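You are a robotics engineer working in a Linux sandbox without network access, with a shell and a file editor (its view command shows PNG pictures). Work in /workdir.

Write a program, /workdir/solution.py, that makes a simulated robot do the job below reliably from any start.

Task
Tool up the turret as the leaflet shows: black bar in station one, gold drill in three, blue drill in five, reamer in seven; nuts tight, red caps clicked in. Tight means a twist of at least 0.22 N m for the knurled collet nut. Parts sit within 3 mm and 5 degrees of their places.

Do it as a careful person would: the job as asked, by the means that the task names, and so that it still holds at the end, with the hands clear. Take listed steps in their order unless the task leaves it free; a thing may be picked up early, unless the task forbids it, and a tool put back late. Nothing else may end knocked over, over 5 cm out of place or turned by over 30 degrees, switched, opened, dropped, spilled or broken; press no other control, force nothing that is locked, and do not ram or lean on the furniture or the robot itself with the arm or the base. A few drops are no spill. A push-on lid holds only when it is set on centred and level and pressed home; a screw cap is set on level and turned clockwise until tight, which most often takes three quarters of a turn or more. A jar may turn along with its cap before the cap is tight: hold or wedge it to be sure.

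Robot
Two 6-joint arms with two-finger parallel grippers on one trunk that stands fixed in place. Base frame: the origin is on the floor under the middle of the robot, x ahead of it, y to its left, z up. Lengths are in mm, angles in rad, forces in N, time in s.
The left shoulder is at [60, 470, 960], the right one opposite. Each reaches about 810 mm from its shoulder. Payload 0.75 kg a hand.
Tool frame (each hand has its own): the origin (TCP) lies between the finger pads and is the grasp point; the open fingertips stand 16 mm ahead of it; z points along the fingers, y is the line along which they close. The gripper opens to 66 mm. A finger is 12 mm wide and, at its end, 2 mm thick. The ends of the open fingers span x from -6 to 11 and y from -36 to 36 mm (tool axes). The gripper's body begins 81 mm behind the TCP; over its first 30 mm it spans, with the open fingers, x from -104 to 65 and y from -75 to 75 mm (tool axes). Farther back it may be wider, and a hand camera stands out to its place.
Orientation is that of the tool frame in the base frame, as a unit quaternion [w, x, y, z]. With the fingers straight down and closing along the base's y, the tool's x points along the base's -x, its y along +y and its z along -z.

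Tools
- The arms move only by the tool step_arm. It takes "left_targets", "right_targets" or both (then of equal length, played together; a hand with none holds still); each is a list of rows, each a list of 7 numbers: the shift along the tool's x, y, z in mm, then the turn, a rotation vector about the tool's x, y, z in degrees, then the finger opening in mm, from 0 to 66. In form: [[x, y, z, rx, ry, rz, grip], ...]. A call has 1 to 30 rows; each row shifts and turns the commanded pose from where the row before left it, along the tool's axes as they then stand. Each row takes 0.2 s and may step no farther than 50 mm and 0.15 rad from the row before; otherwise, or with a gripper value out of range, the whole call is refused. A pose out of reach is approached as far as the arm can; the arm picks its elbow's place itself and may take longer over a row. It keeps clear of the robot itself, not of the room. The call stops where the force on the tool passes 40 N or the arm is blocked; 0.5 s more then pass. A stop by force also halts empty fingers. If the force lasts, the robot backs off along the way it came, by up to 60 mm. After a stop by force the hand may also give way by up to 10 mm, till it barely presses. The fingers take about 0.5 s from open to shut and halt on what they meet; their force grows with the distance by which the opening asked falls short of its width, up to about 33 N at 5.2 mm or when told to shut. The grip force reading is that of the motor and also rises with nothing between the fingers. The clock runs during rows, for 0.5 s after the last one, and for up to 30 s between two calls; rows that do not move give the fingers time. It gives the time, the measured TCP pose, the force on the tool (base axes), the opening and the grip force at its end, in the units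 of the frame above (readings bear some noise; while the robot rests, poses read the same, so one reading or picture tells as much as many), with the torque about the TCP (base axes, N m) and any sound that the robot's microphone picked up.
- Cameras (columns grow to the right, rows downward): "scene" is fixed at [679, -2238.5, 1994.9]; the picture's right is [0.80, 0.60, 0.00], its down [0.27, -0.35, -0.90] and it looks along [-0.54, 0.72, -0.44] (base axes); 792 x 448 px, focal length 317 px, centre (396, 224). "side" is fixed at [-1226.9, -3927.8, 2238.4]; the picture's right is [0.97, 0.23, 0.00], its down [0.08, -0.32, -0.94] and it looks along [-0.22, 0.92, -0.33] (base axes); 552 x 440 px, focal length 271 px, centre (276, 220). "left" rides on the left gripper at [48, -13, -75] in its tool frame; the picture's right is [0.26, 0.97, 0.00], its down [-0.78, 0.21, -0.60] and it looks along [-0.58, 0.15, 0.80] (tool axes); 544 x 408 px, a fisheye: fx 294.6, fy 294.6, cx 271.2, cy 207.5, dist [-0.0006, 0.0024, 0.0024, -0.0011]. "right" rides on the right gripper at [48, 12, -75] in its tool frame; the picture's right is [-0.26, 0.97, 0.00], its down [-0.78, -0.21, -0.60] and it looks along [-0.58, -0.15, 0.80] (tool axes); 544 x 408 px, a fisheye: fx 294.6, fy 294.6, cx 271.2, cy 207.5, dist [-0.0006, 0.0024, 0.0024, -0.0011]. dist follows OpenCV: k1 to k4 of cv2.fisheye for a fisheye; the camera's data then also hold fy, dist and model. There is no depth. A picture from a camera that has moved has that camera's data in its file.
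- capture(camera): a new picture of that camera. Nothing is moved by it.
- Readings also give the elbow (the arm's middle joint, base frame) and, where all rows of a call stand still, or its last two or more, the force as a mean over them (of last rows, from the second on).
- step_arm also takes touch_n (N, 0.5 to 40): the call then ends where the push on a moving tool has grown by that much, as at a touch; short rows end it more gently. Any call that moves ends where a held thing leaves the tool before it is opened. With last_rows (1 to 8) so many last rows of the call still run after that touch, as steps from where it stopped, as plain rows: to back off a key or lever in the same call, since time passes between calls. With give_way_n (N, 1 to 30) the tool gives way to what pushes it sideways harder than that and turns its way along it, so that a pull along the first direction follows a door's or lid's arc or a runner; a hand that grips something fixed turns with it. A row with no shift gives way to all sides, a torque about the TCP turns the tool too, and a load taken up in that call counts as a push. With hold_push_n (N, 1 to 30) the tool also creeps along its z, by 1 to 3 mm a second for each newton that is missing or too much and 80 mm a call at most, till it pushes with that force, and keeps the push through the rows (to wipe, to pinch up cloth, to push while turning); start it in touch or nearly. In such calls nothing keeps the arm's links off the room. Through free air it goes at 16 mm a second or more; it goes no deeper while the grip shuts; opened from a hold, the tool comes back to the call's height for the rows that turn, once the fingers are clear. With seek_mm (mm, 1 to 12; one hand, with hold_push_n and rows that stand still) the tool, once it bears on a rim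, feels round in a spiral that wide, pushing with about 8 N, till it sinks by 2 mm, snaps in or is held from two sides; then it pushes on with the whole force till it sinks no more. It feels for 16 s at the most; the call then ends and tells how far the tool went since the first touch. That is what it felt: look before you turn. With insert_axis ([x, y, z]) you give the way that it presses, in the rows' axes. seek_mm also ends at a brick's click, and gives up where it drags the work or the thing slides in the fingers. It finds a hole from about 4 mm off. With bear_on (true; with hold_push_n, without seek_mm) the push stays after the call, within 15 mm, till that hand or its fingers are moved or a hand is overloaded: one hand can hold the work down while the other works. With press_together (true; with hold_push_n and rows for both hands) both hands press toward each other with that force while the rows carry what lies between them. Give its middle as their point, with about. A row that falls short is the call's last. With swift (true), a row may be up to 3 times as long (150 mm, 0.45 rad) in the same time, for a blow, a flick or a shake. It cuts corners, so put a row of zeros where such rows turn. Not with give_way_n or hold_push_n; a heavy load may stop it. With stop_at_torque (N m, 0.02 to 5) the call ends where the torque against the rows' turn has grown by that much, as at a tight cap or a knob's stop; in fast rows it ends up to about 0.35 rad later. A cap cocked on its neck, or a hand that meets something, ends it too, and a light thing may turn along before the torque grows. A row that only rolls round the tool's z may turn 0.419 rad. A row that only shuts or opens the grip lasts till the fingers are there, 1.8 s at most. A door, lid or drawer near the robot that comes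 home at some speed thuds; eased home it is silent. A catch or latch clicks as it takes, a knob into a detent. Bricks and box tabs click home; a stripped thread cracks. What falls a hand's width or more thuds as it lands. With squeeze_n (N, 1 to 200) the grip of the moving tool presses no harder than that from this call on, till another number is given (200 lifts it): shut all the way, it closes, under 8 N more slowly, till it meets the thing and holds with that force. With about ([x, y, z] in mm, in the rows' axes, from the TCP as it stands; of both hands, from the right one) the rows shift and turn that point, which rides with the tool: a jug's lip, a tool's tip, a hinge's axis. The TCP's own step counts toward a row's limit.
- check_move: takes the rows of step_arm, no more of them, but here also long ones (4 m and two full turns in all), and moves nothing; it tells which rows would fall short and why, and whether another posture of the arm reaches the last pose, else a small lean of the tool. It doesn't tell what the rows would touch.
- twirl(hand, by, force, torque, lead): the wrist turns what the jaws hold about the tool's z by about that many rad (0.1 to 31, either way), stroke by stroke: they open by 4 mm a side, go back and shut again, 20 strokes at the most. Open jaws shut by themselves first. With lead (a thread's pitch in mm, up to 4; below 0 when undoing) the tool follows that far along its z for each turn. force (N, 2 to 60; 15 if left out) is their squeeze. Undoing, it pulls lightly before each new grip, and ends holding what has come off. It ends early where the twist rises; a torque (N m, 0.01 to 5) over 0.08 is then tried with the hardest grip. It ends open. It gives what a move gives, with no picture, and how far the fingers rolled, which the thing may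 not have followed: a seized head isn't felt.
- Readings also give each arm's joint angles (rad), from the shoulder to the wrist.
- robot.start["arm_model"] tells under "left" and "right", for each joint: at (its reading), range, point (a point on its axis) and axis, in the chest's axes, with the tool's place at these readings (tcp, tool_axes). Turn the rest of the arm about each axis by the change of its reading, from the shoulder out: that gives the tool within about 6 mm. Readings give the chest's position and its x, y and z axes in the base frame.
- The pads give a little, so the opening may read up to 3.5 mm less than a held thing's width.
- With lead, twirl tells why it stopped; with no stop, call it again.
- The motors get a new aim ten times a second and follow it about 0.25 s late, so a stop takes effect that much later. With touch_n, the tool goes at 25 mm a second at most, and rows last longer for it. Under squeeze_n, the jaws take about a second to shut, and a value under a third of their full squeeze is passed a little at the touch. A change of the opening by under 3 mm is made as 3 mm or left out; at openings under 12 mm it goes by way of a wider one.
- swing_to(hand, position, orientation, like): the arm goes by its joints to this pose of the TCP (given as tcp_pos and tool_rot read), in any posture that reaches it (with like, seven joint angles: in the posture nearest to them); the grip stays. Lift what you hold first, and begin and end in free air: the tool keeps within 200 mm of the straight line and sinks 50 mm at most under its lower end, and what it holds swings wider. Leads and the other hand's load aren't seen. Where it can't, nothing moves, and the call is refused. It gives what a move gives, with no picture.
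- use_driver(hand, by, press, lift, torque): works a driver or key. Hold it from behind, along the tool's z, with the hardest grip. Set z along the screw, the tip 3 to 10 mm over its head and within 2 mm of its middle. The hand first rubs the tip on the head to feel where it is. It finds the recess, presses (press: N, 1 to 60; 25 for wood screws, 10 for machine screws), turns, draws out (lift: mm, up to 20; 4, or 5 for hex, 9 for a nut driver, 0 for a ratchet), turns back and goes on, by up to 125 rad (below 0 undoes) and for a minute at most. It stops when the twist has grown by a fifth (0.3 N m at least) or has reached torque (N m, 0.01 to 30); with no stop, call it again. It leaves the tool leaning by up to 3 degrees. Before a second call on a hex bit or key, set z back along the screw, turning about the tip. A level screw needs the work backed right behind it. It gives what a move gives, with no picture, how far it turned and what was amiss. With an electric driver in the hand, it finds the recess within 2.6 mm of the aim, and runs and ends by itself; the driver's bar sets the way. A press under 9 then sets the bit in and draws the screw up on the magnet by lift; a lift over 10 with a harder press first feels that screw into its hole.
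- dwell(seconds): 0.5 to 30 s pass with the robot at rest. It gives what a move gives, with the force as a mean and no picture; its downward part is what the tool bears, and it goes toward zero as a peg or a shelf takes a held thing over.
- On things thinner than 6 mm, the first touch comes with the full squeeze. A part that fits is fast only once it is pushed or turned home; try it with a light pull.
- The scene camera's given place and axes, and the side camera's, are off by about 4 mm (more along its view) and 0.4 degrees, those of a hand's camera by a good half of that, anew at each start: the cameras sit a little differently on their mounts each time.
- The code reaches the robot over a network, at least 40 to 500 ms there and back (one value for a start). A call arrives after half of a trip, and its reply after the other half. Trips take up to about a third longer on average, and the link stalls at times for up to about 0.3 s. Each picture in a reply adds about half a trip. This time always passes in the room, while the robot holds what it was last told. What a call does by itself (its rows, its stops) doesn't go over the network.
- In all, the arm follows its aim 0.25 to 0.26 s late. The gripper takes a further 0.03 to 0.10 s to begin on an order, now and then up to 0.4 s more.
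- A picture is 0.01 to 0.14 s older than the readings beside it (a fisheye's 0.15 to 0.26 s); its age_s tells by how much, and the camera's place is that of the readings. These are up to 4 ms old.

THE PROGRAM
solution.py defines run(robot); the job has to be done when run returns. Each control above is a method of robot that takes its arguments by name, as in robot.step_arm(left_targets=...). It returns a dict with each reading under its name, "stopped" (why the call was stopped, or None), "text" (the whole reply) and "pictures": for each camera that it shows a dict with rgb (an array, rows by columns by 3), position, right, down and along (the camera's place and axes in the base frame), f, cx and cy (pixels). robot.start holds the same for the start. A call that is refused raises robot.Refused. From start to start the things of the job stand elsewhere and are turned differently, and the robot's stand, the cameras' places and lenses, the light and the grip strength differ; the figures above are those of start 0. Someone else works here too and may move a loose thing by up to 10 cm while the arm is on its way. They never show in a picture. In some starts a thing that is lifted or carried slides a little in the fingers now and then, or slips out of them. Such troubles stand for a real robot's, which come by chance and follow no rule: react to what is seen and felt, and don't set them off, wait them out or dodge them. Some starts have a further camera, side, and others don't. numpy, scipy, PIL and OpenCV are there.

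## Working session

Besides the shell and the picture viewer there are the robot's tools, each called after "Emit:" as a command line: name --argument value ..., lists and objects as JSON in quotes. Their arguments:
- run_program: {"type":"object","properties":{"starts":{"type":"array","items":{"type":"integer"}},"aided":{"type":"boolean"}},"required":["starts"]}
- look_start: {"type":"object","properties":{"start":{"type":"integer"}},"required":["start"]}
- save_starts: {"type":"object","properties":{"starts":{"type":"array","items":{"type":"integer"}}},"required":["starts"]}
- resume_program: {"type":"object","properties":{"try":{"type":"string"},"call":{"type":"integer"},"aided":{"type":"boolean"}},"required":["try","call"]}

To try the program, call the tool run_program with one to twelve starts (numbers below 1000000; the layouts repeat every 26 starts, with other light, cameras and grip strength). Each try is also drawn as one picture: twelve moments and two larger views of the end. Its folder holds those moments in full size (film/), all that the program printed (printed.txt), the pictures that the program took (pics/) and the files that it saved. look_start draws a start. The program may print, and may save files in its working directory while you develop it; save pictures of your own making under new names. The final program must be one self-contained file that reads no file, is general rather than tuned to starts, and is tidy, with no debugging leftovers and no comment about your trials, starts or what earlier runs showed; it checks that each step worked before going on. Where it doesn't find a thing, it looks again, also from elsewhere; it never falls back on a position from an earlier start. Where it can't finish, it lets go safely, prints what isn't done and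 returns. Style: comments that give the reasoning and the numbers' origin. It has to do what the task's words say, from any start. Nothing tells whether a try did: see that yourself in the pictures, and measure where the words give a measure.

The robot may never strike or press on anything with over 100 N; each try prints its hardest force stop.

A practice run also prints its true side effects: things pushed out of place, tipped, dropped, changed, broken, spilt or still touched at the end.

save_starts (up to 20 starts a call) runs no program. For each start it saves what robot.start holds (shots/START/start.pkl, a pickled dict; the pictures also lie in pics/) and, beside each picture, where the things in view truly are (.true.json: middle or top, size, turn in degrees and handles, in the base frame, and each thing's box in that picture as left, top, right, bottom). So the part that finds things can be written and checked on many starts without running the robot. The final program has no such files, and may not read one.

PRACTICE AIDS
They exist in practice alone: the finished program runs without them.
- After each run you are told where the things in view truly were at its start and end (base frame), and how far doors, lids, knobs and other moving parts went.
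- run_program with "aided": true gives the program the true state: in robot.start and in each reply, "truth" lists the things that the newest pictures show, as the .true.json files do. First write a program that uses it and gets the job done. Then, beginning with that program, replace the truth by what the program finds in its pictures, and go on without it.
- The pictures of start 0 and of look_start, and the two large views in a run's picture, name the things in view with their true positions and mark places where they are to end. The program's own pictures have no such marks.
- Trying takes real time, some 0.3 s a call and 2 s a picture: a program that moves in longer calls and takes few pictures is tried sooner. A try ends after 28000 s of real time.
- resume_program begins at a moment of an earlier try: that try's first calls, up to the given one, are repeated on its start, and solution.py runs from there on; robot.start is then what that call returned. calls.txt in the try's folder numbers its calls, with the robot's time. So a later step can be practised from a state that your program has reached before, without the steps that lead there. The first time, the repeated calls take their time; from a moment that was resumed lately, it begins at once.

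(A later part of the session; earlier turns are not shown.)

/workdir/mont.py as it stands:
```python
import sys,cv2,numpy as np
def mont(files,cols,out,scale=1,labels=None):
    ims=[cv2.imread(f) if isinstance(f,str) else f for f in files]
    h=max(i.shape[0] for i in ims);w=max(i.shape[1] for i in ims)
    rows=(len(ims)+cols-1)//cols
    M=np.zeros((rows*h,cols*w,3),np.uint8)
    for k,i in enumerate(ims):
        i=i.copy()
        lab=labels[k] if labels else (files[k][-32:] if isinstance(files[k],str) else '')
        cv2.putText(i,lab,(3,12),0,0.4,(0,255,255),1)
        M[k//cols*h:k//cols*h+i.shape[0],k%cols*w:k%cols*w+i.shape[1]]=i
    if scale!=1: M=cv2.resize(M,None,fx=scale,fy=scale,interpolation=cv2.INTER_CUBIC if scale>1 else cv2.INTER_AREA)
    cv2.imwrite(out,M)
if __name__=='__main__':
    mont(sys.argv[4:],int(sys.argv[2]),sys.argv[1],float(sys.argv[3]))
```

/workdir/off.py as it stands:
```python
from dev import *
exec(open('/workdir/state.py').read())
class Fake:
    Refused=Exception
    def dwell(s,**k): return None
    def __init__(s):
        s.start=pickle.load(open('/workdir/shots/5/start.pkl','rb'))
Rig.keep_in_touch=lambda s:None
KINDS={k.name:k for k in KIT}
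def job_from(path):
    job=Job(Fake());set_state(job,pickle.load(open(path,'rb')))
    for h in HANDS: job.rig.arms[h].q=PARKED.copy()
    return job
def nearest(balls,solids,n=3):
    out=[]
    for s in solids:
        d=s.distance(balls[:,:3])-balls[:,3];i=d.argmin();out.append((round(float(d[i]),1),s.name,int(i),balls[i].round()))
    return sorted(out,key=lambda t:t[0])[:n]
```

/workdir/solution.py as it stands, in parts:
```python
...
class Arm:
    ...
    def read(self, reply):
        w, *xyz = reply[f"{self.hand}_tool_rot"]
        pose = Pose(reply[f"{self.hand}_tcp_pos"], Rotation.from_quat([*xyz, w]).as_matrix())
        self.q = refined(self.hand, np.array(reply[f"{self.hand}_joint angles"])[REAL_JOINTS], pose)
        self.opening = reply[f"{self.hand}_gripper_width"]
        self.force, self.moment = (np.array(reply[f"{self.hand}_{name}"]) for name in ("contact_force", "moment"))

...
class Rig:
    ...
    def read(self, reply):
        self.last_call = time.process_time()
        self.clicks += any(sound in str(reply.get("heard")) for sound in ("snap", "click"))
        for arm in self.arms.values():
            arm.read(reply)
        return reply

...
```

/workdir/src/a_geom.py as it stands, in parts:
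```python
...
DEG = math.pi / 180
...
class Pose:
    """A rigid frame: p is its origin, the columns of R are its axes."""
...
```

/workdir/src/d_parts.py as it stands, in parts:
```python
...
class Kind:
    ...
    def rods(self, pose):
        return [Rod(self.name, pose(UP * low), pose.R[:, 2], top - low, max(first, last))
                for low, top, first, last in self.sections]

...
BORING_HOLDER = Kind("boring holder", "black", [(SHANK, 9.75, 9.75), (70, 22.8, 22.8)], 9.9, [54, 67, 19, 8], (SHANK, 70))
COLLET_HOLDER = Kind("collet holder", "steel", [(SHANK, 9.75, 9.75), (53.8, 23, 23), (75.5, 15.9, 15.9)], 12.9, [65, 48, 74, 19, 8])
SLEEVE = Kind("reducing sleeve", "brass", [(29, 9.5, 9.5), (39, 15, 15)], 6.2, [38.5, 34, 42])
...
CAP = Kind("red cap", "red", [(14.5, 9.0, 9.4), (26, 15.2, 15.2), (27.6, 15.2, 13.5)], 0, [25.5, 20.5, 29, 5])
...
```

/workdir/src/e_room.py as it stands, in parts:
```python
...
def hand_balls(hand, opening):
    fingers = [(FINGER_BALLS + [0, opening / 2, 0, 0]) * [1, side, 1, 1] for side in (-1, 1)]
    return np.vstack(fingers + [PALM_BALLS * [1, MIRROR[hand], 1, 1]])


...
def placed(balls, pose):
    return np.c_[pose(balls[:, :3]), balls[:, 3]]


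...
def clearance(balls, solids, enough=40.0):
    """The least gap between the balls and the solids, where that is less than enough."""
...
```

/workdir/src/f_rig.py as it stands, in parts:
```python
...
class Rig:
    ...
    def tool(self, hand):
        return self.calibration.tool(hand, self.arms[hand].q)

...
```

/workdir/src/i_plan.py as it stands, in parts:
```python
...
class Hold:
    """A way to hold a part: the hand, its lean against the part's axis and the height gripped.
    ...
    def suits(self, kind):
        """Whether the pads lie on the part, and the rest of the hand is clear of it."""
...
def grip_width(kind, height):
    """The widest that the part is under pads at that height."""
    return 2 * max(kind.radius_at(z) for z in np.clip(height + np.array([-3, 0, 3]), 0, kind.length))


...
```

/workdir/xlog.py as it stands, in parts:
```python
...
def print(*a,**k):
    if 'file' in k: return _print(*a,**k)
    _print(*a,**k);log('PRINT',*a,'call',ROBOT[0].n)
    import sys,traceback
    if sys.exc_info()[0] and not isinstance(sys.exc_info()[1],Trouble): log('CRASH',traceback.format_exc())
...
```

View /workdir/v/a.png

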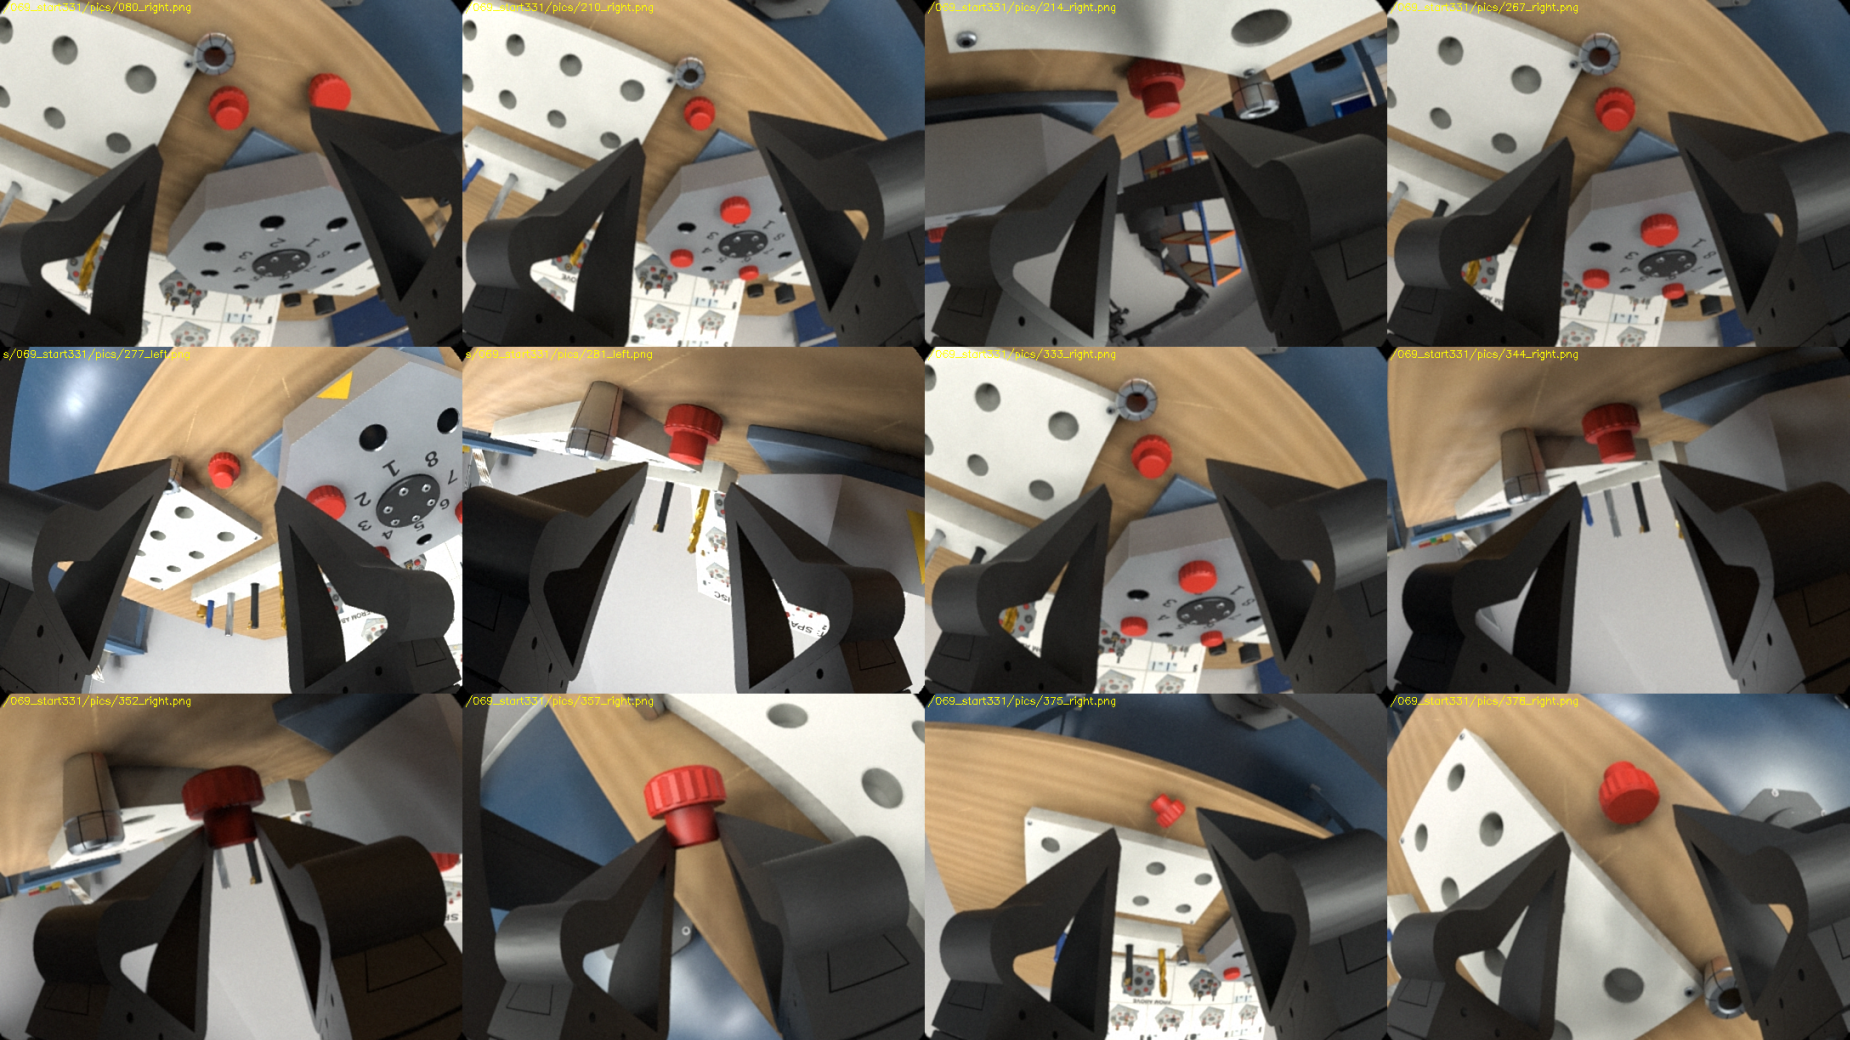

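```bash
cd /workdir; cat > t112.py <<'E'
from dev import *
o=Pose(np.zeros(3))
for kind in (CAP,BORING_HOLDER,COLLET_HOLDER,SLEEVE):
  print(kind.name,'balance %.1f'%kind.balance)
  for h in np.linspace(3, kind.length - 3, min(12, round(kind.length / 5))):
    w=grip_width(kind,h);rods=[r for r in kind.rods(o) if 2*r.radius>w+4]
    out=[]
    for lean in (-150,-120,-90,-60,60,90,120,150):
        H=Hold('right',lean*DEG,h)
        out.append('%5.1f%s'%(clearance(placed(hand_balls('right',w+2),H.tool(o,0)),rods,9.0),' ' if H.suits(kind) else 'x'))
    print('  h%.1f w%.0f'%(h,w),*out)
E
python3 t112.py; cat dry.py | head -60; ls -t t1*.py | head -20
```

```text
red cap balance 17.0
  h3.0 w18   3.9    4.3    3.2   -1.5x  -3.2x   1.4    4.9    4.3 
  h7.3 w19  -0.4   -0.0   -0.9   -3.8x  -4.1x  -2.2x   0.6   -0.1 
  h11.6 w30   9.0    9.0    9.0    9.0    9.0    9.0    9.0    9.0 
  h16.0 w30   9.0    9.0    9.0    9.0    9.0    9.0    9.0    9.0 
  h20.3 w30   9.0    9.0    9.0    9.0    9.0    9.0    9.0    9.0 
  h24.6 w30   9.0    9.0    9.0    9.0    9.0    9.0    9.0    9.0 
boring holder balance 47.4
  h3.0 w20   9.0    9.0    9.0    5.9    2.1    9.0    9.0    9.0 
  h8.8 w20   9.0    9.0    9.0    2.7    0.1    9.0    9.0    9.0 
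  h14.6 w20   9.0    9.0    9.0   -1.2   -4.2x   7.7    9.0    9.0 
  h20.5 w20   8.5    8.8    6.3   -2.9x  -4.3x   2.8    9.0    8.8 
  h26.3 w20   2.6    3.0    0.5   -7.0x  -8.4x  -3.0x   3.6    3.0 
  h32.1 w20  -3.2x  -2.8x  -4.7x  -8.7x -10.5x  -6.4x  -2.2x  -2.8x
  h37.9 w46   9.0    9.0    9.0    9.0    9.0    9.0    9.0    9.0 
  h43.7 w46   9.0    9.0    9.0    9.0    9.0    9.0    9.0    9.0 
  h49.5 w46   9.0    9.0    9.0    9.0    9.0    9.0    9.0    9.0 
  h55.4 w46   9.0    9.0    9.0    9.0    9.0    9.0    9.0    9.0 
  h61.2 w46   9.0    9.0    9.0    9.0    9.0    9.0    9.0    9.0 
  h67.0 w46   9.0    9.0    9.0    9.0    9.0    9.0    9.0    9.0 
collet holder balance 45.9
  h3.0 w20   9.0    9.0    9.0    5.7    1.9    9.0    9.0    9.0 
  h9.3 w20   9.0    9.0    9.0    2.4   -0.4    9.0    9.0    9.0 
  h15.6 w20   9.0    9.0    9.0   -2.1x  -4.5x   6.8    9.0    9.0 
  h22.0 w20   7.0    7.3    4.8   -3.1x  -5.7x   1.3    7.9    7.3 
  h28.3 w20   0.6    1.0   -1.6x  -7.7x  -8.6x  -4.9x   1.6    1.0 
  h34.6 w46   9.0    9.0    9.0    9.0    9.0    9.0    9.0    9.0 
  h40.9 w46   9.0    9.0    9.0    9.0    9.0    9.0    9.0    9.0 
  h47.2 w46   9.0    9.0    9.0    9.0    9.0    9.0    9.0    9.0 
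  h53.5 w46   9.0    9.0    9.0    9.0    9.0    9.0    9.0    9.0 
  h59.9 w32  -5.6x  -5.4x  -3.5x  -0.5   -1.2   -2.6x  -5.0x  -5.6x
  h66.2 w32  -5.1x  -3.1x   1.5    5.8    5.2    3.6   -2.3x  -4.7x
  h72.5 w32  -4.4x  -0.9    6.6    9.0    9.0    9.0    1.6   -3.4x
reducing sleeve balance 23.5
  h3.0 w19   9.0    9.0    9.0    7.3    4.3    9.0    9.0    9.0 
  h7.7 w19   9.0    9.0    9.0    5.2    2.5    9.0    9.0    9.0 
  h12.4 w19   9.0    9.0    8.2    1.9   -0.5    6.2    9.0    9.0 
  h17.1 w19   4.3    4.6    3.7   -1.0   -2.6x   1.9    5.2    4.6 
  h21.9 w19  -0.4   -0.1   -0.8   -3.6x  -3.7x  -2.0x   0.5   -0.1 
  h26.6 w30   9.0    9.0    9.0    9.0    9.0    9.0    9.0    9.0 
  h31.3 w30   9.0    9.0    9.0    9.0    9.0    9.0    9.0    9.0 
  h36.0 w30   9.0    9.0    9.0    9.0    9.0    9.0    9.0    9.0 
from off import *
from t20 import layout
import dev,types
OUT=[]
def tag(k): return k.name.split()[0][:3]+k.name.split()[-1][:1]
def route(rig,h,q,sc):
    try: rig.route(h,q,sc.solids())
    except Trouble:
        OUT[-1]+='!route';print('route',rig.arms[h].q,q,forward(h,rig.arms[h].q).p,forward(h,q).p,[nearest(rig.balls(h,x),sc.solids(),1) for x in (rig.arms[h].q,q)],trunk_gap(h,q))
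    rig.arms[h].q=q
def take(self,site,ap):
    rig,h,part=self.rig,self.hand,self.part;rig.clicks+=1;self.c=ap.cost;OUT.append('v') if ap.steep else None
    OUT.append('%s%d%s'%(h[0],round(self.hold.lean/DEG),'' if self.hold.height==part.kind.grips[0] else 'h%d'%self.hold.height))
    for hh in HANDS: rig.arms[hh].q=PARKED.copy()
    tool=self.hold.tool(site.pose,ap.spin);rig.arms[h].opening=ap.opening;route(rig,h,rig.calibration.joints(h,backed_off(tool,steep=ap.steep)),self.scout)
    part.grasp=tool.inv()@site.pose;part.pose=None;rig.arms[h].load=part;rig.arms[h].opening=grip_width(part.kind,self.hold.height)
    rig.arms[h].q=rig.calibration.joints(h,tool.shifted(UP*site.lift))
def over(self,site,ap):
    rig,h=self.rig,self.hand;self.site,self.approach=site,ap;OUT[-1]+='/%.0f+%.0f'%(self.c,ap.cost)+'^'*ap.steep
    route(rig,h,rig.calibration.joints(h,self.hold.tool(site.pose,ap.spin).shifted(UP*site.lift)),self.scout)
def put(self,site,ap):
    over(self,site,ap);rig,h=self.rig,self.hand
    rig.arms[h].load=None;self.part.pose=site.pose;rig.arms[h].opening=ap.opening;rig.arms[h].q=rig.calibration.joints(h,backed_off(self.hold.tool(site.pose,ap.spin),steep=ap.steep));route(rig,h,PARKED,self.scout)
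def drag(self,other,end):
    B=self.scout.bench.inv();OUT.append('DRAG(%s %d,%d>%d,%d by %s)'%(tag(other.kind),*B(other.pose.p)[:2],*B(end)[:2],tag(self.kind)));other.pose=Pose(end)
Carry.take,Carry.put,Carry.bring_over,Carry.drag=take,put,over,drag
Carry.rise=Carry.look=lambda *a:None
Rig.relax=Scout.look=lambda *a:None
def fit_at(self,step,views,h): return types.SimpleNamespace(pose=step.pose(self.scout.bench).shifted(-UP*6*(views=='down')),merit=1)
Job.fit_at=fit_at
def rd(scout,nut,seat):
    s=Spanner(scout,nut,seat,(3,5,8,12,18,24),lambda h,sp,st:2*math.pi/st);OUT.append('RUN:%s%d'%(s.hand[0],round(s.stroke/DEG)));return 'down'
dev.run_down=rd
dev.tighten=lambda *r: None
old_aside=Job.set_aside
def aside(self,part,*a):
    OUT.append('[aside '+tag(part.kind));r=old_aside(self,part,*a);OUT.append('%s]'%('' if r else 'FAILED'));return r
Job.set_aside=aside
def fresh(n,jit=0):
    O,parts,lf=layout(n);job=Job(Fake());sc=job.scout;c=sc.calibration;c.put_bench(O);c.sightings=[1]
    if jit:
        c.x[:36]=np.random.default_rng(jit).normal(size=36)*np.r_[c.ARM_DOUBT,c.ARM_DOUBT]*.8;c.update()
    sc.parts=[Part(KINDS[p.kind.name],Pose(p.pose.p,p.pose.R)) for p in parts];sc.leaflet=Pose(lf.p,lf.R)
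    for h in HANDS: job.rig.arms[h].q=PARKED.copy()
    return job
def dry(job,name,full=False):
    t0=time.time();OUT.clear();sc=job.scout;B=sc.bench;lines=[' '.join(OUT)]
    for _ in range(40):
        st=next((s for s in job.steps if s.ready and not s.done),None)
        if st is None: break
        OUT.clear();OUT.append(tag(st.kind)+str(st.number)+':')
        if not st.part and not job.candidates(st): sc.parts.append(Part(st.kind,st.pose(B)));st.accept(sc.parts[-1]);st.clicked=True
        try: job.do(st)
        except Trouble as t:
            OUT.append('NONE(%s)'%t)
            if not st.part: p=job.candidates(st)[0];OUT.append(str(B.inv()(p.middle).round()));p.pose=st.pose(B);st.accept(p);st.clicked=True
            else: st.done=True
        l=' '.join(OUT).replace(': ',':')
        import re
        if full or re.search(r'NONE|\^|:v | v |DRAG|route|aside|[/+][7-9]\b|[/+]\d\d\b(?<!0)|[/+][1-4]0\b(?!/)|chu\w1',l): lines.append(l)
t112.py
t111.py
t110.py
t103.py
t109.py
t108.py
t107.py
t106.py
t105.py
t104.py
t102.py
t101.py
t100.py
t19.py
t18.py
t17.py
t16.py
t15.py
t14.py
t13.py
```

```bash
cd /workdir; sed -n 60,140p dry.py; cat off.py | head -40; cat t20.py | head -60; grep -l "from dry import\|import dry" *.py
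```

```text
        if full or re.search(r'NONE|\^|:v | v |DRAG|route|aside|[/+][7-9]\b|[/+]\d\d\b(?<!0)|[/+][1-4]0\b(?!/)|chu\w1',l): lines.append(l)
    print(name,B.p[:2].round(),'%.0fs'%(time.time()-t0),'  '.join(lines),flush=True)
    return job
if __name__=='__main__':
    for a in sys.argv[1:]:
        if a.endswith('pkl'): dry(job_from(a),a)
        else: dry(fresh(*map(int,a.split(':'))),a)
from dev import *
exec(open('/workdir/state.py').read())
class Fake:
    Refused=Exception
    def dwell(s,**k): return None
    def __init__(s):
        s.start=pickle.load(open('/workdir/shots/5/start.pkl','rb'))
Rig.keep_in_touch=lambda s:None
KINDS={k.name:k for k in KIT}
def job_from(path):
    job=Job(Fake());set_state(job,pickle.load(open(path,'rb')))
    for h in HANDS: job.rig.arms[h].q=PARKED.copy()
    return job
def nearest(balls,solids,n=3):
    out=[]
    for s in solids:
        d=s.distance(balls[:,:3])-balls[:,3];i=d.argmin();out.append((round(float(d[i]),1),s.name,int(i),balls[i].round()))
    return sorted(out,key=lambda t:t[0])[:n]
from dev import *
class FakeRig:
    def __init__(s,O): s.calibration=Calibration(); s.calibration.put_bench(O)
def layout(n):
    T={}
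    for f in glob.glob(f'shots/{n}/pics/*.true.json'):
        d=json.load(open(f))
        for t in (d if isinstance(d,list) else d.get('things',d)): T[(t['name'],tuple(t['centre']))]=t
    T=list(T.values())
    d=[t for t in T if t['name']=='twist drill'][0]['centre']
    O=np.array([round((d[0]-60)/5)*5,round((d[1]+192.5)/10)*10,740.])
    parts=[]
    for t in T:
        k=KN.get(t['name'])
        if k is None: continue
        c=np.array(t['centre'])
        if t['tilt']<4: parts.append(Part(k,Pose([c[0],c[1],t['foot_top_z'][0]])))
        else:
            R=about_z((t['yaw']-90)*DEG)@about_y(t['tilt']*DEG)
            parts.append(Part(k,Pose(c-R[:,2]*k.length/2,R)))
    for k,s in zip(TOOLS,TOOL_SLOTS):
        if not any(p.kind is k for p in parts): parts.append(Part(k,Pose(O+s)))
    lf=[t for t in T if t['name']=='leaflet']
    if lf:
        a=(lf[0]['yaw']+90)*DEG;c=np.array(lf[0]['centre'])-O;c[2]=0
        lf=Pose(c-96.5*flat(a),about_z(a))
    else: lf=Pose([230.,0,0])
    return O,parts,lf
if __name__=='__main__':
  for n in map(int,sys.argv[1:]):
    O,parts,lf=layout(n);rig=FakeRig(O);B=rig.calibration.bench;t0=time.time();out=[]
    def solids(wo=None): return room_solids(B,lf)+[r for p in parts if p is not wo for r in p.solids()]
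    for st in leaflet_steps():
        tag='%s%d'%(st.kind.name.split()[0][:3]+st.kind.name.split()[-1][:1],st.number);legs=[]
        for it in range(4):
            best=None
            for p in parts:
                if p.kind is st.kind and not p.step:
                    tg=st.site(B,solids(p))
                    r=first_leg(rig,Site(p.kind,p.pose,solids(p)),tg,best[0] if best else math.inf)
                    if r: best=(*r,p,tg)
            if not best: break
            c,leg,p,tg=best;p.pose=leg.target.pose;legs.append('%s%d/%.0f'%(leg.hold.hand[0],round(leg.hold.lean/DEG),leg.cost))
            if leg.target is tg: break
        if not best or leg.target is not tg:
            legs.append('NONE' if any(p.kind is st.kind and not p.step for p in parts) else 'absent')
            p=next((p for p in parts if p.kind is st.kind and not p.step),None)
            if p is None: p=Part(st.kind,None);parts.append(p)
            else:
                for nm,site in (('src',Site(p.kind,p.pose,solids(p))),('dst',st.site(B,solids(p)))):
                    print('   ',tag,nm,site.pose.p,site.pose.p-O,'lift',site.lift,['%s%d/%.0f'%(h.hand[0],round(h.lean/DEG),a.cost) for c,h in holds_of(p.kind) for a in [best_approach(rig,h,site)] if a])
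                    print('       near',[(s.name,round(float(s.distance(site.pose.p+UP*20)))) for s in site.solids if s.distance(site.pose.p+UP*20)<70], 'leaflet',lf.p,heading(lf.R[:,0])/DEG)
            p.pose=st.pose(B)
        p.step=st;st.part=p
        out.append(tag+':'+'>'.join(legs))
    print(n,O[:2],'%.0fs'%(time.time()-t0),' '.join(out),flush=True)
t51.py
t82.py
```

```bash
cd /workdir && cmp solution.py bak/final_c17b.py && echo same && wc solution.py && python3 -m py_compile solution.py && echo compiles && grep -n -i -E "open\(|imread|imwrite|pickle|np\.load|np\.save|truth|trial|start [0-9]|run [0-9]|debug|TODO|sleep" solution.py | head -30; ls -d tries/* 2>/dev/null | tail -5; ls | head -100
```

```text
same
  3055  19237 150677 solution.py
compiles
1433:    def is_open(self, spot):
1638:            if effort > 0 and self.wanted and self.clutter.is_open(spot):
1652:            if (hunch.kind in self.wanted and len(visited) < 8 and self.clutter.is_open(spot)
__pycache__
ba.pkl
ba.py
bak
base.py
build.py
cal0.pkl
cam.py
cases.pkl
dev.py
dry.py
e1.py
e2.py
e3.py
e4.py
e5.py
e6.py
e7.py
e8.py
e9.py
e_a.py
ed.py
ex1.py
ex10.py
ex11.py
ex12.py
ex13.py
ex14.py
ex15.py
ex16.py
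ex17.py
ex18.py
ex19.py
ex2.py
ex20.py
ex21.py
ex3.py
ex4.py
ex5.py
ex6.py
ex7.py
ex8.py
ex80.py
ex9.py
exdrop.py
exhead.py
exjam.py
exnut.py
exres.py
exres2.py
exsag.py
exwedge.py
fing.pkl
fing.py
fing2.py
fit0.py
log.txt
mont.py
mos.py
nom.pkl
off.py
pics
plot.py
pnp0.pkl
pnp0.py
res.sh
resarg.py
runs
shots
solution.py
src
start0
state.py
t1.py
t10.py
t100.py
t101.py
t102.py
t103.py
t104.py
t105.py
t106.py
t107.py
t108.py
t109.py
t11.py
t110.py
t111.py
t112.py
t12.py
t13.py
t14.py
t15.py
t16.py
t17.py
t18.py
t19.py
t2.py
t20.py
t21.py
```

```bash
cd /workdir && sed -n 1,330p solution.py
```

```text
import itertools
import math
import time
from contextlib import suppress
from functools import cached_property, lru_cache

import cv2
import numpy as np
from scipy.spatial.transform import Rotation

# Lengths are in mm and angles in rad, in the robot's base frame, unless a name says otherwise.
HANDS = ("left", "right")
OTHER = {"left": "right", "right": "left"}
UP = np.array([0.0, 0.0, 1.0])
DEG = math.pi / 180


# ---------------------------------------------------------------------------------- geometry
def norm(v):
    return math.sqrt(float(np.dot(v, v)))


def unit(v):
    return np.asarray(v, float) / (norm(v) + 1e-12)


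def cross(a, b):
    a, b = np.asarray(a), np.asarray(b)
    return np.stack([a[..., 1] * b[..., 2] - a[..., 2] * b[..., 1],
                     a[..., 2] * b[..., 0] - a[..., 0] * b[..., 2],
                     a[..., 0] * b[..., 1] - a[..., 1] * b[..., 0]], -1)


def angle_between(a, b):
    return math.atan2(norm(cross(a, b)), float(np.dot(a, b)))


def turn(w):
    """The rotation matrix of a rotation vector."""
    return cv2.Rodrigues(np.asarray(w, float))[0]


def turn_of(R):
    return Rotation.from_matrix(R).as_rotvec()


def turn_onto(a, b):
    """The least rotation that takes direction a to direction b."""
    axis = cross(a, b)
    return turn((unit(axis) if norm(axis) > 1e-9 else across(a)) * angle_between(a, b))


def about_z(a):
    c, s = math.cos(a), math.sin(a)
    return np.array([[c, -s, 0], [s, c, 0], [0, 0, 1.0]])


def about_y(a):
    c, s = math.cos(a), math.sin(a)
    return np.array([[c, 0, s], [0, 1.0, 0], [-s, 0, c]])


def across(axis):
    """A unit vector square to the axis."""
    return unit(cross(UP if abs(axis[2]) < 0.9 else [0, 1.0, 0], axis))


def heading(v):
    return math.atan2(v[1], v[0])


def flat(a):
    return np.array([math.cos(a), math.sin(a), 0.0])


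def along(axis):
    """Axes with z along this one and y level."""
    return about_z(heading(axis)) @ about_y(angle_between(UP, axis))


class Pose:
    """A rigid frame: p is its origin, the columns of R are its axes."""

    def __init__(self, p, R=None):
        self.p = np.array(p, float)
        self.R = np.eye(3) if R is None else R

    def __matmul__(self, other):
        return Pose(self.p + self.R @ other.p, self.R @ other.R)

    def __call__(self, points):
        return np.asarray(points, float) @ self.R.T + self.p

    def inv(self):
        return Pose(-self.R.T @ self.p, self.R.T)

    def shifted(self, d):
        return Pose(self.p + d, self.R)

    def nudged(self, step):
        """Shifted by step[:3] and turned about its own origin by the rotation vector step[3:]."""
        return Pose(self.p + step[:3], turn(step[3:]) @ self.R)

    def turned(self, R, centre):
        return Pose(centre + R @ (self.p - centre), R @ self.R)

    def step_to(self, other):
        return np.r_[other.p - self.p, turn_of(other.R @ self.R.T)]


def aimed(towards, lean):
    """Tool axes with the fingers down, leaning so that they point towards that heading.

    The fingers close level. With a lean above 0 the camera is under the hand.
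    """
    return about_z(towards) @ about_y(-lean) @ np.diag([-1.0, 1.0, -1.0])


# -------------------------------------------------------------------------------- kinematics
# The links of robot.start["arm_model"], folded back to zero joint angles: a shoulder, an offset
# elbow and a wrist whose three axes meet. The arms are mirror images, hence the sign.
UPPER_ARM = np.array([59.6, 0.0, 300.0])
FOREARM, WRIST_TO_TCP = 300.0, 199.7
MIRROR = {"left": -1, "right": 1}
SHOULDER = {"left": np.array([60.0, 470.0, 960.0]), "right": np.array([60.0, -470.0, 960.0])}
REAL_JOINTS = [0, 1, 3, 4, 5, 6]  # the third of the seven readings is no joint
# Plans keep within the joints' ranges less a reserve, which is for the corrections on the way. The
# elbow and the wrist also keep from going straight, where a small move needs a large one of a joint.
JOINT_LOW = np.array([-1.9, -1.7, 0.38, -2.9, 0.20, -2.97])
JOINT_HIGH = np.array([1.9, 1.18, 2.95, 2.9, 2.14, 2.97])
JOINT_RESERVE = np.array([0.07, 0.07, 0.15, 0.07, 0.07, 0.07])


def links(hand, q):
    """The tool's pose, the joints' places (shoulder, elbow, wrist) and their six axes."""
    s = MIRROR[hand]
    R1 = about_z(s * q[0])
    R2 = R1 @ about_y(q[1])
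    R3 = R2 @ about_y(q[2])
    R4 = R3 @ about_z(s * q[3])
    R6 = R4 @ about_y(q[4]) @ about_z(s * q[5])
    elbow = SHOULDER[hand] + R2 @ UPPER_ARM
    wrist = elbow + R3[:, 2] * FOREARM
    axes = np.array([s * UP, R1[:, 1], R1[:, 1], s * R3[:, 2], R4[:, 1], s * R6[:, 2]])
    return Pose(wrist + R6[:, 2] * WRIST_TO_TCP, R6), np.array([SHOULDER[hand], elbow, wrist]), axes


def forward(hand, q):
    return links(hand, q)[0]


def jacobian(hand, q, point=None):
    """Shift of the point (the TCP if none is given) and turn of the tool for each joint."""
    tool, places, axes = links(hand, q)
    lever = (tool.p if point is None else point) - places[[0, 0, 1, 2, 2, 2]]
    return np.hstack([cross(axes, lever), axes]).T


def inverse(hand, pose):
    """The joint angles for a tool pose, elbow up and wrist bent down; None if it is too far."""
    s = MIRROR[hand]
    w = pose.p - pose.R[:, 2] * WRIST_TO_TCP - SHOULDER[hand]
    upper, offset = norm(UPPER_ARM), math.atan2(UPPER_ARM[0], UPPER_ARM[2])
    c = (w @ w - upper ** 2 - FOREARM ** 2) / (2 * upper * FOREARM)
    if abs(c) > 1:
        return None
    bend = math.acos(c)
    swing = heading(w)
    lift = (math.atan2(math.hypot(w[0], w[1]), w[2]) - offset
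            - math.atan2(FOREARM * math.sin(bend), upper + FOREARM * c))
    M = (about_z(swing) @ about_y(lift + bend + offset)).T @ pose.R
    return np.array([s * swing, lift, bend + offset, s * math.atan2(M[1, 2], M[0, 2]),
                     math.acos(max(-1.0, min(1.0, M[2, 2]))), s * math.atan2(M[2, 1], -M[2, 0])])


def joint_room(q):
    """How far the nearest joint is from the end of its usable range; below 0 outside it."""
    return -1.0 if q is None else float(min((q - JOINT_LOW).min(), (JOINT_HIGH - q).min()))


def beyond_reserve(q):
    return q is None or bool(((q < JOINT_LOW - JOINT_RESERVE) | (q > JOINT_HIGH + JOINT_RESERVE)).any())


# ------------------------------------------------------------------------------------ solids
class Prism:
    """An upright convex prism; corners go counter-clockwise in the frame of the pose."""

    def __init__(self, name, pose, corners, low, high):
        self.name, self.high, corners = name, high, np.asarray(corners, float)
        sides = np.roll(corners, -1, 0) - corners
        out = np.c_[sides[:, 1], -sides[:, 0], np.zeros(len(sides))]
        out /= np.linalg.norm(out, axis=1)[:, None]
        self.normals = np.vstack([out, UP, -UP]) @ pose.R.T
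        self.offsets = np.r_[(out[:, :2] * corners).sum(1), high, -low] + self.normals @ pose.p
        middle = corners.mean(0)
        self.centre = pose([*middle, (low + high) / 2])
        self.reach = math.hypot(np.linalg.norm(corners - middle, axis=1).max(), (high - low) / 2)

    def distance(self, points):
        d = points @ self.normals.T - self.offsets
        side, top = d[..., :-2].max(-1), d[..., -2:].max(-1)
        return np.where((side > 0) & (top > 0), np.hypot(side, top), np.maximum(side, top))

    def hides(self, eye, points, grow=0.0):
        """Whether the line from the eye to each point passes through the solid."""
        gap = self.offsets + grow - self.normals @ eye
        rate = (points - eye) @ self.normals.T
        t = gap / np.where(np.abs(rate) < 1e-9, 1e-9, rate)
        enter = np.where(rate < 0, t, 0).max(-1)
        leave = np.where(rate >= 0, t, 1).min(-1)
        return np.maximum(enter, 0) < np.minimum(leave, 1)


class Rod:
    """A cylinder from the foot along the axis."""

    def __init__(self, name, foot, axis, length, radius):
        self.name, self.foot, self.axis, self.length, self.radius = name, foot, axis, length, radius
        self.centre = foot + axis * length / 2
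        self.reach = math.hypot(radius, length / 2)

    def distance(self, points):
        d = points - self.centre
        along = d @ self.axis
        side = np.sqrt(np.maximum((d * d).sum(-1) - along ** 2, 0)) - self.radius
        end = np.abs(along) - self.length / 2
        return np.where((side > 0) & (end > 0), np.hypot(side, end), np.maximum(side, end))

    def hides(self, eye, points, grow=0.0):
        e, d = eye - self.centre, points - eye
        e_along, d_along = e @ self.axis, d @ self.axis
        d_along = np.where(np.abs(d_along) < 1e-9, 1e-9, d_along)
        a = np.maximum((d * d).sum(-1) - d_along ** 2, 1e-9)
        b = d @ e - d_along * e_along
        disc = b * b - a * (e @ e - e_along ** 2 - (self.radius + grow) ** 2)
        root = np.sqrt(np.maximum(disc, 0))
        half = self.length / 2 + grow
        t1, t2 = (-half - e_along) / d_along, (half - e_along) / d_along
        enter = np.maximum(np.maximum((-b - root) / a, np.minimum(t1, t2)), 0)
        leave = np.minimum(np.minimum((-b + root) / a, np.maximum(t1, t2)), 1)
        return (disc > 0) & (enter < leave)


def rectangle(x0, x1, y0, y1):
    return [(x0, y0), (x1, y0), (x1, y1), (x0, y1)]


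def near_sight(solids, eye, point, within):
    """The solids that may come within so much of the line from the eye to the point."""
    sight = point - eye
    offsets = np.array([solid.centre for solid in solids]).reshape(-1, 3) - eye
    gaps = np.linalg.norm(offsets - np.outer(np.clip(offsets @ sight / (sight @ sight), 0, 1), sight), axis=1)
    return [solid for solid, gap in zip(solids, gaps) if gap < solid.reach + within]


def hidden(solids, eye, points, grow=0.0):
    out = np.zeros(points.shape[:-1], bool)
    if out.size == 0:
        return out
    cloud = points.reshape(-1, 3)
    middle = cloud.mean(0)
    for solid in near_sight(solids, eye, middle, np.sqrt(((cloud - middle) ** 2).sum(1).max()) + 2 * abs(grow)):
        out |= solid.hides(eye, points, grow)
    return out


# ------------------------------------------------------------------------------------ camera
# Where each camera is meant to sit on its hand: the figures of the robot's description, with one
# more digit from the pictures' own data.
MOUNTS = {hand: Pose([47.75, 12.65 * s, -74.5], Rotation.from_matrix(np.array(
    [[-0.2567 * s, 0.9665, 0], [-0.7751, -0.2060 * s, -0.5972], [-0.5773, -0.1532 * s, 0.8020]]).T).as_matrix())
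    for hand, s in MIRROR.items()}


class Lens:
    """OpenCV's fisheye model, in the camera's own axes (right, down, along)."""

    def __init__(self, picture):
        self.f = np.array([picture["f"], picture.get("fy", picture["f"])], float)
        self.c = np.array([picture["cx"], picture["cy"]], float)
        self.k = [float(k) for k in picture["dist"]]
        self.height, self.width = picture["rgb"].shape[:2]

    def _stretch(self, theta):
        t, k = theta * theta, self.k
        return 1 + t * (k[0] + t * (k[1] + t * (k[2] + t * k[3])))

    def project(self, points):
        r = np.hypot(points[..., 0], points[..., 1]) + 1e-9
        theta = np.arctan2(r, points[..., 2])
        scale = theta * self._stretch(np.minimum(theta, 1.3)) / r
        return points[..., :2] * scale[..., None] * self.f + self.c

    def rays(self, pixels):
        d = (np.asarray(pixels, float) - self.c) / self.f
        bent = np.hypot(d[..., 0], d[..., 1]) + 1e-9
        theta = bent / self._stretch(bent / self._stretch(bent))
        return np.concatenate([d * (np.sin(theta) / bent)[..., None], np.cos(theta)[..., None]], -1)


def sample(image, pixels, how=cv2.INTER_LINEAR):
    """The image's values at an array of pixel places; 0 outside it."""
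    places = np.ascontiguousarray(pixels, np.float32).reshape(-1, 2)
    count = len(places)
    padded = np.zeros((count // 1024 + 1, 1024, 2), np.float32)
    padded.reshape(-1, 2)[:count] = np.clip(places, -1e4, 1e4)
    values = cv2.remap(image, padded, None, how).reshape(padded.size // 2, -1)[:count]
    return values.reshape(pixels.shape[:-1] + image.shape[2:])


# One finger as convex pieces (blade, knuckle, foot), in tool axes with y counted outward from the
# jaw. Triangulated from the hand cameras' pictures, with the opening as the base line.
TIP_BACK, TIP_FRONT, TIP_OUTER = np.array([(-1.1, 0, 16.3), (8.7, 0.05, 16.4), (8.55, 1.7, 16.8)])
BLADE_HEEL, BLADE_RIDGE = np.array([(-27.4, 7.3, -54.8), (14.0, 14.3, -11.2)])
FINGER_PIECES = [
    np.array([TIP_BACK, TIP_FRONT, TIP_OUTER, BLADE_HEEL, BLADE_RIDGE, (-24, 20, -55), (18, 5.5, -41), (20, 27, -41.5)]),
    np.array([(17.5 + 10 * math.cos(a), y, -49.5 + 10 * math.sin(a)) for y in (6.3, 26.8) for a in np.arange(12) / 1.9]),
    np.array([(x, y, z) for x, z in ((-27, -55), (22, -55), (26, -72), (-20, -78)) for y in (7, 29)], float)]


def finger_points(points, side, opening):
    return (points + [0, opening / 2, 0]) * [1, side, 1]


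class View:
    """A hand camera's picture, with the camera's true pose as well as it is known."""

    def __init__(self, hand, picture, q, opening):
        self.hand, self.q, self.opening = hand, q, opening
```

```bash
cd /workdir && grep -n "time\." solution.py; echo ---; python3 - <<'E'
import tokenize,re
src=open('solution.py').read()
pat=re.compile(r"\b(trial|tries|earlier run|practice|I |we |showed|observed|measured|seen in|starts?\b)",re.I)
for t in tokenize.generate_tokens(open('solution.py').readline):
    if t.type==tokenize.COMMENT or (t.type==tokenize.STRING and t.string.startswith('"""')):
        for l in t.string.splitlines():
            if pat.search(l): print(t.start[0], l.strip())
E
echo ---; ls runs | tail -5; tail -130 solution.py
```

```text
1121:        self.last_call = time.process_time()
1129:        if time.process_time() - self.last_call > 45:
---
120 # The links of robot.start["arm_model"], folded back to zero joint angles: a shoulder, an offset
510 # Measured from calibrated hand camera pictures, in the bench's frame: its origin is on the table
837 # Measured from close pictures; the diameters also by shutting the fingers on them.
1148 # A stop puts the command on the tool's measured pose.
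1158 In free air the next move starts from where this one truly ends, which makes up for sag
1158 and friction. Against a thing that would pile up the push, so there it starts from the aim.
1571 """Tries the part near the spot with its axis in these directions; returns the best fits."""
1611 """The best credible fit that comes of these tries, either way round, if its merit is enough."""
1635 """Fits of what is left over, in any pose, from so many tries: plain ones at once, then the best of the rest."""
1769 """A pose seen in a view, as the arm's readings would have it: what they are still off by drops out."""
2051 """One carry: a hold that suits both the site it starts from and the one it ends at."""
2259 # Each move starts from where the last one truly ended, so short ones keep to the line.
---
069_start331
069_start332
069_start333
069_start334
069_start335
                return True
            if best and self.set_aside(other):
                return True
        return False

    def fetch(self, step):
        """Brings the handiest part of its kind to the step's place."""
        def site_for(part):
            return step.site(self.scout.bench, self.scout.solids([part]))

        for _ in range(6):
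            parts = self.candidates(step)
            best = self.best_way(parts, site_for)
            if (best is None or best[0] > 2 * LEG_COST) and any(map(self.uncover, parts)):
                continue
            if best is None or best[0] > 5 * LEG_COST:
                best = self.best_way(parts, site_for, best, anyhow=True)
            if best is None and any(map(self.shove, parts)):
                continue
            if best is None:
                raise Trouble("there is no way to fetch it" if parts else "it is not to be found")
            _, leg, part, target = best
            try:
                self.move(part, leg)
            finally:
                if self.carry.site is target:
                    step.clicked = self.carry.clicked
            if leg.target is target:
                return part
        raise Trouble("it is still on its way")

    def screw_on(self, step):
        scout, seat = self.scout, step.pose(self.scout.bench).shifted(-UP * THREAD_LENGTH)
        fit = self.fit_at(step, run_down(scout, step.part, seat), 13)
        step.part.pose = fit.pose
        if fit.merit < PRESENT or fit.pose.p[2] > seat.p[2] + 2.5:
            raise Trouble("it has not come down its thread")
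        tighten(scout, step.part, seat)

    def do(self, step):
        scout = self.scout
        if step.part is None:
            # The right hand can pass a tool to the left one only once there is a collet to stand it in.
            if step.failures < 2 and (step is self.steps[0] or step.kind in TOOLS):
                self.draw_near()
            self.make_way(step)
            part = self.fetch(step)
            fit = self.fit_at(step, [scout.look(self.carry.hand)], 13)
            part.pose = fit.pose
            if fit.merit < PRESENT or not step.is_home(scout.bench, fit.pose):
                raise Trouble("it is not seen in its seat")
            if step.kind is CAP and not step.clicked:
                raise Trouble("it has not clicked in")
            step.accept(part)
        if step.kind is NUT:
            self.screw_on(step)
        step.done = True

    def free_hand(self, hand):
        """Puts down what the hand holds, or lets go of what it grips."""
        rig, arm = self.rig, self.rig.arms[hand]
        for _ in range(3):
            if arm.load and self.carry.holds and self.carry.lifted:
                try:
                    self.carry.put_away(self.slots)
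                except MISHAPS as trouble:
                    rig.note_setback()
                    print(f"Putting down the {self.carry.kind.name}: {trouble}.")
        if arm.load and self.carry.holds:
            # A part that has not come up is still over its place, and is best left there for another way.
            arm.weak |= not self.carry.lifted and arm.q[2] < STRETCHED
            self.carry.lower(self.scout.bench.p[2])
        if arm.load or arm.grip == 0:
            let_go(rig, hand, arm.opening + 14, bool(self.carry and self.carry.approach and self.carry.approach.steep))

    def withdraw(self):
        """Gets both hands empty and out of the way; returns whether that worked."""
        for attempt in range(4):
            try:
                for hand in HANDS:
                    self.free_hand(hand)
                for hand in HANDS[::(-1) ** attempt]:
                    if attempt > 1:
                        self.rig.glide(hand, backed_off(self.rig.tool(hand), 15).shifted(15 * UP))
                    self.scout.park(hand)
                return True
            except MISHAPS as trouble:
                print(f"Withdrawing: {trouble}.")
        return False

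    def work(self):
        """Does the steps in their order. After any trouble the whole bench is looked over again."""
        known, checked, mishaps = False, False, 0
        while mishaps < 6:
            step = None
            try:
                if not self.scout.calibrated:
                    self.scout.find_bench()
                if not known:
                    self.take_stock()
                    known = True
                # A step that keeps failing waits for the others; they may clear the way for it.
                step = min((step for step in self.steps if step.ready and not step.done and step.failures < MOST_FAILURES),
                           key=lambda step: step.failures // 4, default=None)
                if step:
                    checked = False
                    self.do(step)
                elif checked:
                    return
                else:
                    checked, self.carry = True, None
                    self.review(self.scout.round_turret())
                    known = len(self.scout.missing()) <= self.lost
            except MISHAPS as trouble:
                print(f"At {step}: {trouble}." if step else f"Looking round: {trouble}.")
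                if step:
                    step.failures += 1
                else:
                    mishaps += 1
                known = isinstance(trouble, Surprise)
                self.rig.note_setback()
                mishaps += not self.withdraw()


def run(robot):
    job = Job(robot)
    job.work()
    job.withdraw()
    left = [str(step) for step in job.steps if not step.done]
    print("Not done: " + "; ".join(left) + "." if left else "The turret is tooled up.")
```

```bash
cd /workdir/runs && for d in 067_* 068_* 069_*; do [ -d $d ] && echo "== $d: $(tr '\n' '|' < $d/printed.txt | cut -c1-520)"; done
```

```text
== 067_start300: The turret is tooled up.|
== 067_start301: The turret is tooled up.|
== 067_start302: At the spring collet of station 3: the right arm was stopped in row 1 (right hand): the held thing left the tool; the commanded pose is now the measured one.|The turret is tooled up.|
== 067_start303: At the collet holder of station 3: the collet holder does not come up.|The turret is tooled up.|
== 067_start304: At the spring collet of station 7: a spring collet has been moved.|At the reducing sleeve of station 5: the left arm was stopped in row 4 (left hand): the held thing left the tool; the commanded pose is now the measured one.|The turret is tooled up.|
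== 067_start305: At the red cap of station 2: a red cap has been moved.|At the red cap of station 8: the fingers did not close on the red cap.|At the boring holder of station 5: the right arm was stopped in row 5 (right hand): the held thing left the tool; the commanded pose is now the measured one.|At the boring holder of station 1: the boring holder has slipped in the fingers.|The turret is tooled up.|
== 067_start306: At the red cap of station 2: a red cap has been moved.|The turret is tooled up.|
== 067_start307: At the red cap of station 4: a collet nut has been moved.|The turret is tooled up.|
== 067_start308: At the boring holder of station 1: the boring holder is not where it was.|The turret is tooled up.|
== 067_start309: At the reducing sleeve of station 5: the right arm was stopped in row 4 (right hand): the force on the tool passed its limit at 40 N (the readings are from after the stop); the commanded pose is now the measured one.|The turret is tooled up.|
== 067_start310: The turret is tooled up.|
== 067_start311: At the red cap of station 2: a red cap has been moved.|The turret is tooled up.|
== 068_start312: At the spring collet of station 7: a spring collet has been moved.|The turret is tooled up.|
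== 068_start313: At the collet holder of station 3: the collet holder has slipped in the fingers.|The turret is tooled up.|
== 068_start314: At the collet holder of station 7: a collet holder has been moved.|The turret is tooled up.|
== 068_start315: At the reducing sleeve of station 1: the right arm was stopped in row 4 (right hand): the held thing left the tool; the commanded pose is now the measured one.|The turret is tooled up.|
== 068_start316: At the boring holder of station 5: the right arm was stopped in row 4 (right hand): the held thing left the tool; the commanded pose is now the measured one.|The turret is tooled up.|
== 068_start317: At the red cap of station 6: a red cap has been moved.|At the collet holder of station 3: the left arm was stopped in row 3 (left hand): the held thing left the tool; the commanded pose is now the measured one.|The turret is tooled up.|
== 068_start318: At the red cap of station 2: a red cap has been moved.|At the spring collet of station 3: the right arm was stopped in row 2 (right hand): the held thing left the tool; the commanded pose is now the measured one.|At the gold drill of station 3: it is not seen in its seat.|The turret is tooled up.|
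== 068_start319: At the collet nut of station 7: a collet nut has been moved.|At the collet nut of station 3: the left arm was stopped in row 1 (left hand): the held thing left the tool; the commanded pose is now the measured one.|The turret is tooled up.|
== 068_start320: At the spring collet of station 7: it is not seen in its seat.|At the collet nut of station 3: a collet nut has been moved.|The turret is tooled up.|
== 068_start321: At the collet nut of station 7: the left arm was stopped in row 1 (left hand): the held thing left the tool; the commanded pose is now the measured one.|The turret is tooled up.|
== 068_start324: The turret is tooled up.|
== 068_start325: The turret is tooled up.|
== 069_start322: The turret is tooled up.|
== 069_start323: At the collet holder of station 3: the left arm was stopped in row 6 (left hand): the held thing left the tool; the commanded pose is now the measured one.|At the collet holder of station 3: the collet holder is not where it was.|The turret is tooled up.|
== 069_start326: At the spring collet of station 7: a spring collet has been moved.|The turret is tooled up.|
== 069_start327: The turret is tooled up.|
== 069_start328: The turret is tooled up.|
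== 069_start329: At the collet holder of station 3: the collet holder does not come up.|The turret is tooled up.|
== 069_start330: At the reducing sleeve of station 1: the right arm was stopped in row 7 (right hand): the held thing left the tool; the commanded pose is now the measured one.|The turret is tooled up.|
== 069_start331: At the red cap of station 8: the fingers did not close on the red cap.|At the red cap of station 8: the fingers did not close on the red cap.|At the red cap of station 8: the red cap is not where it was.|The turret is tooled up.|
== 069_start332: The turret is tooled up.|
== 069_start333: The turret is tooled up.|
== 069_start334: At the red cap of station 4: a red cap has been moved.|The turret is tooled up.|
== 069_start335: At the red cap of station 6: a red cap has been moved.|At the spring collet of station 3: the right arm was stopped in row 5 (right hand): the held thing left the tool; the commanded pose is now the measured one.|The turret is tooled up.|
```

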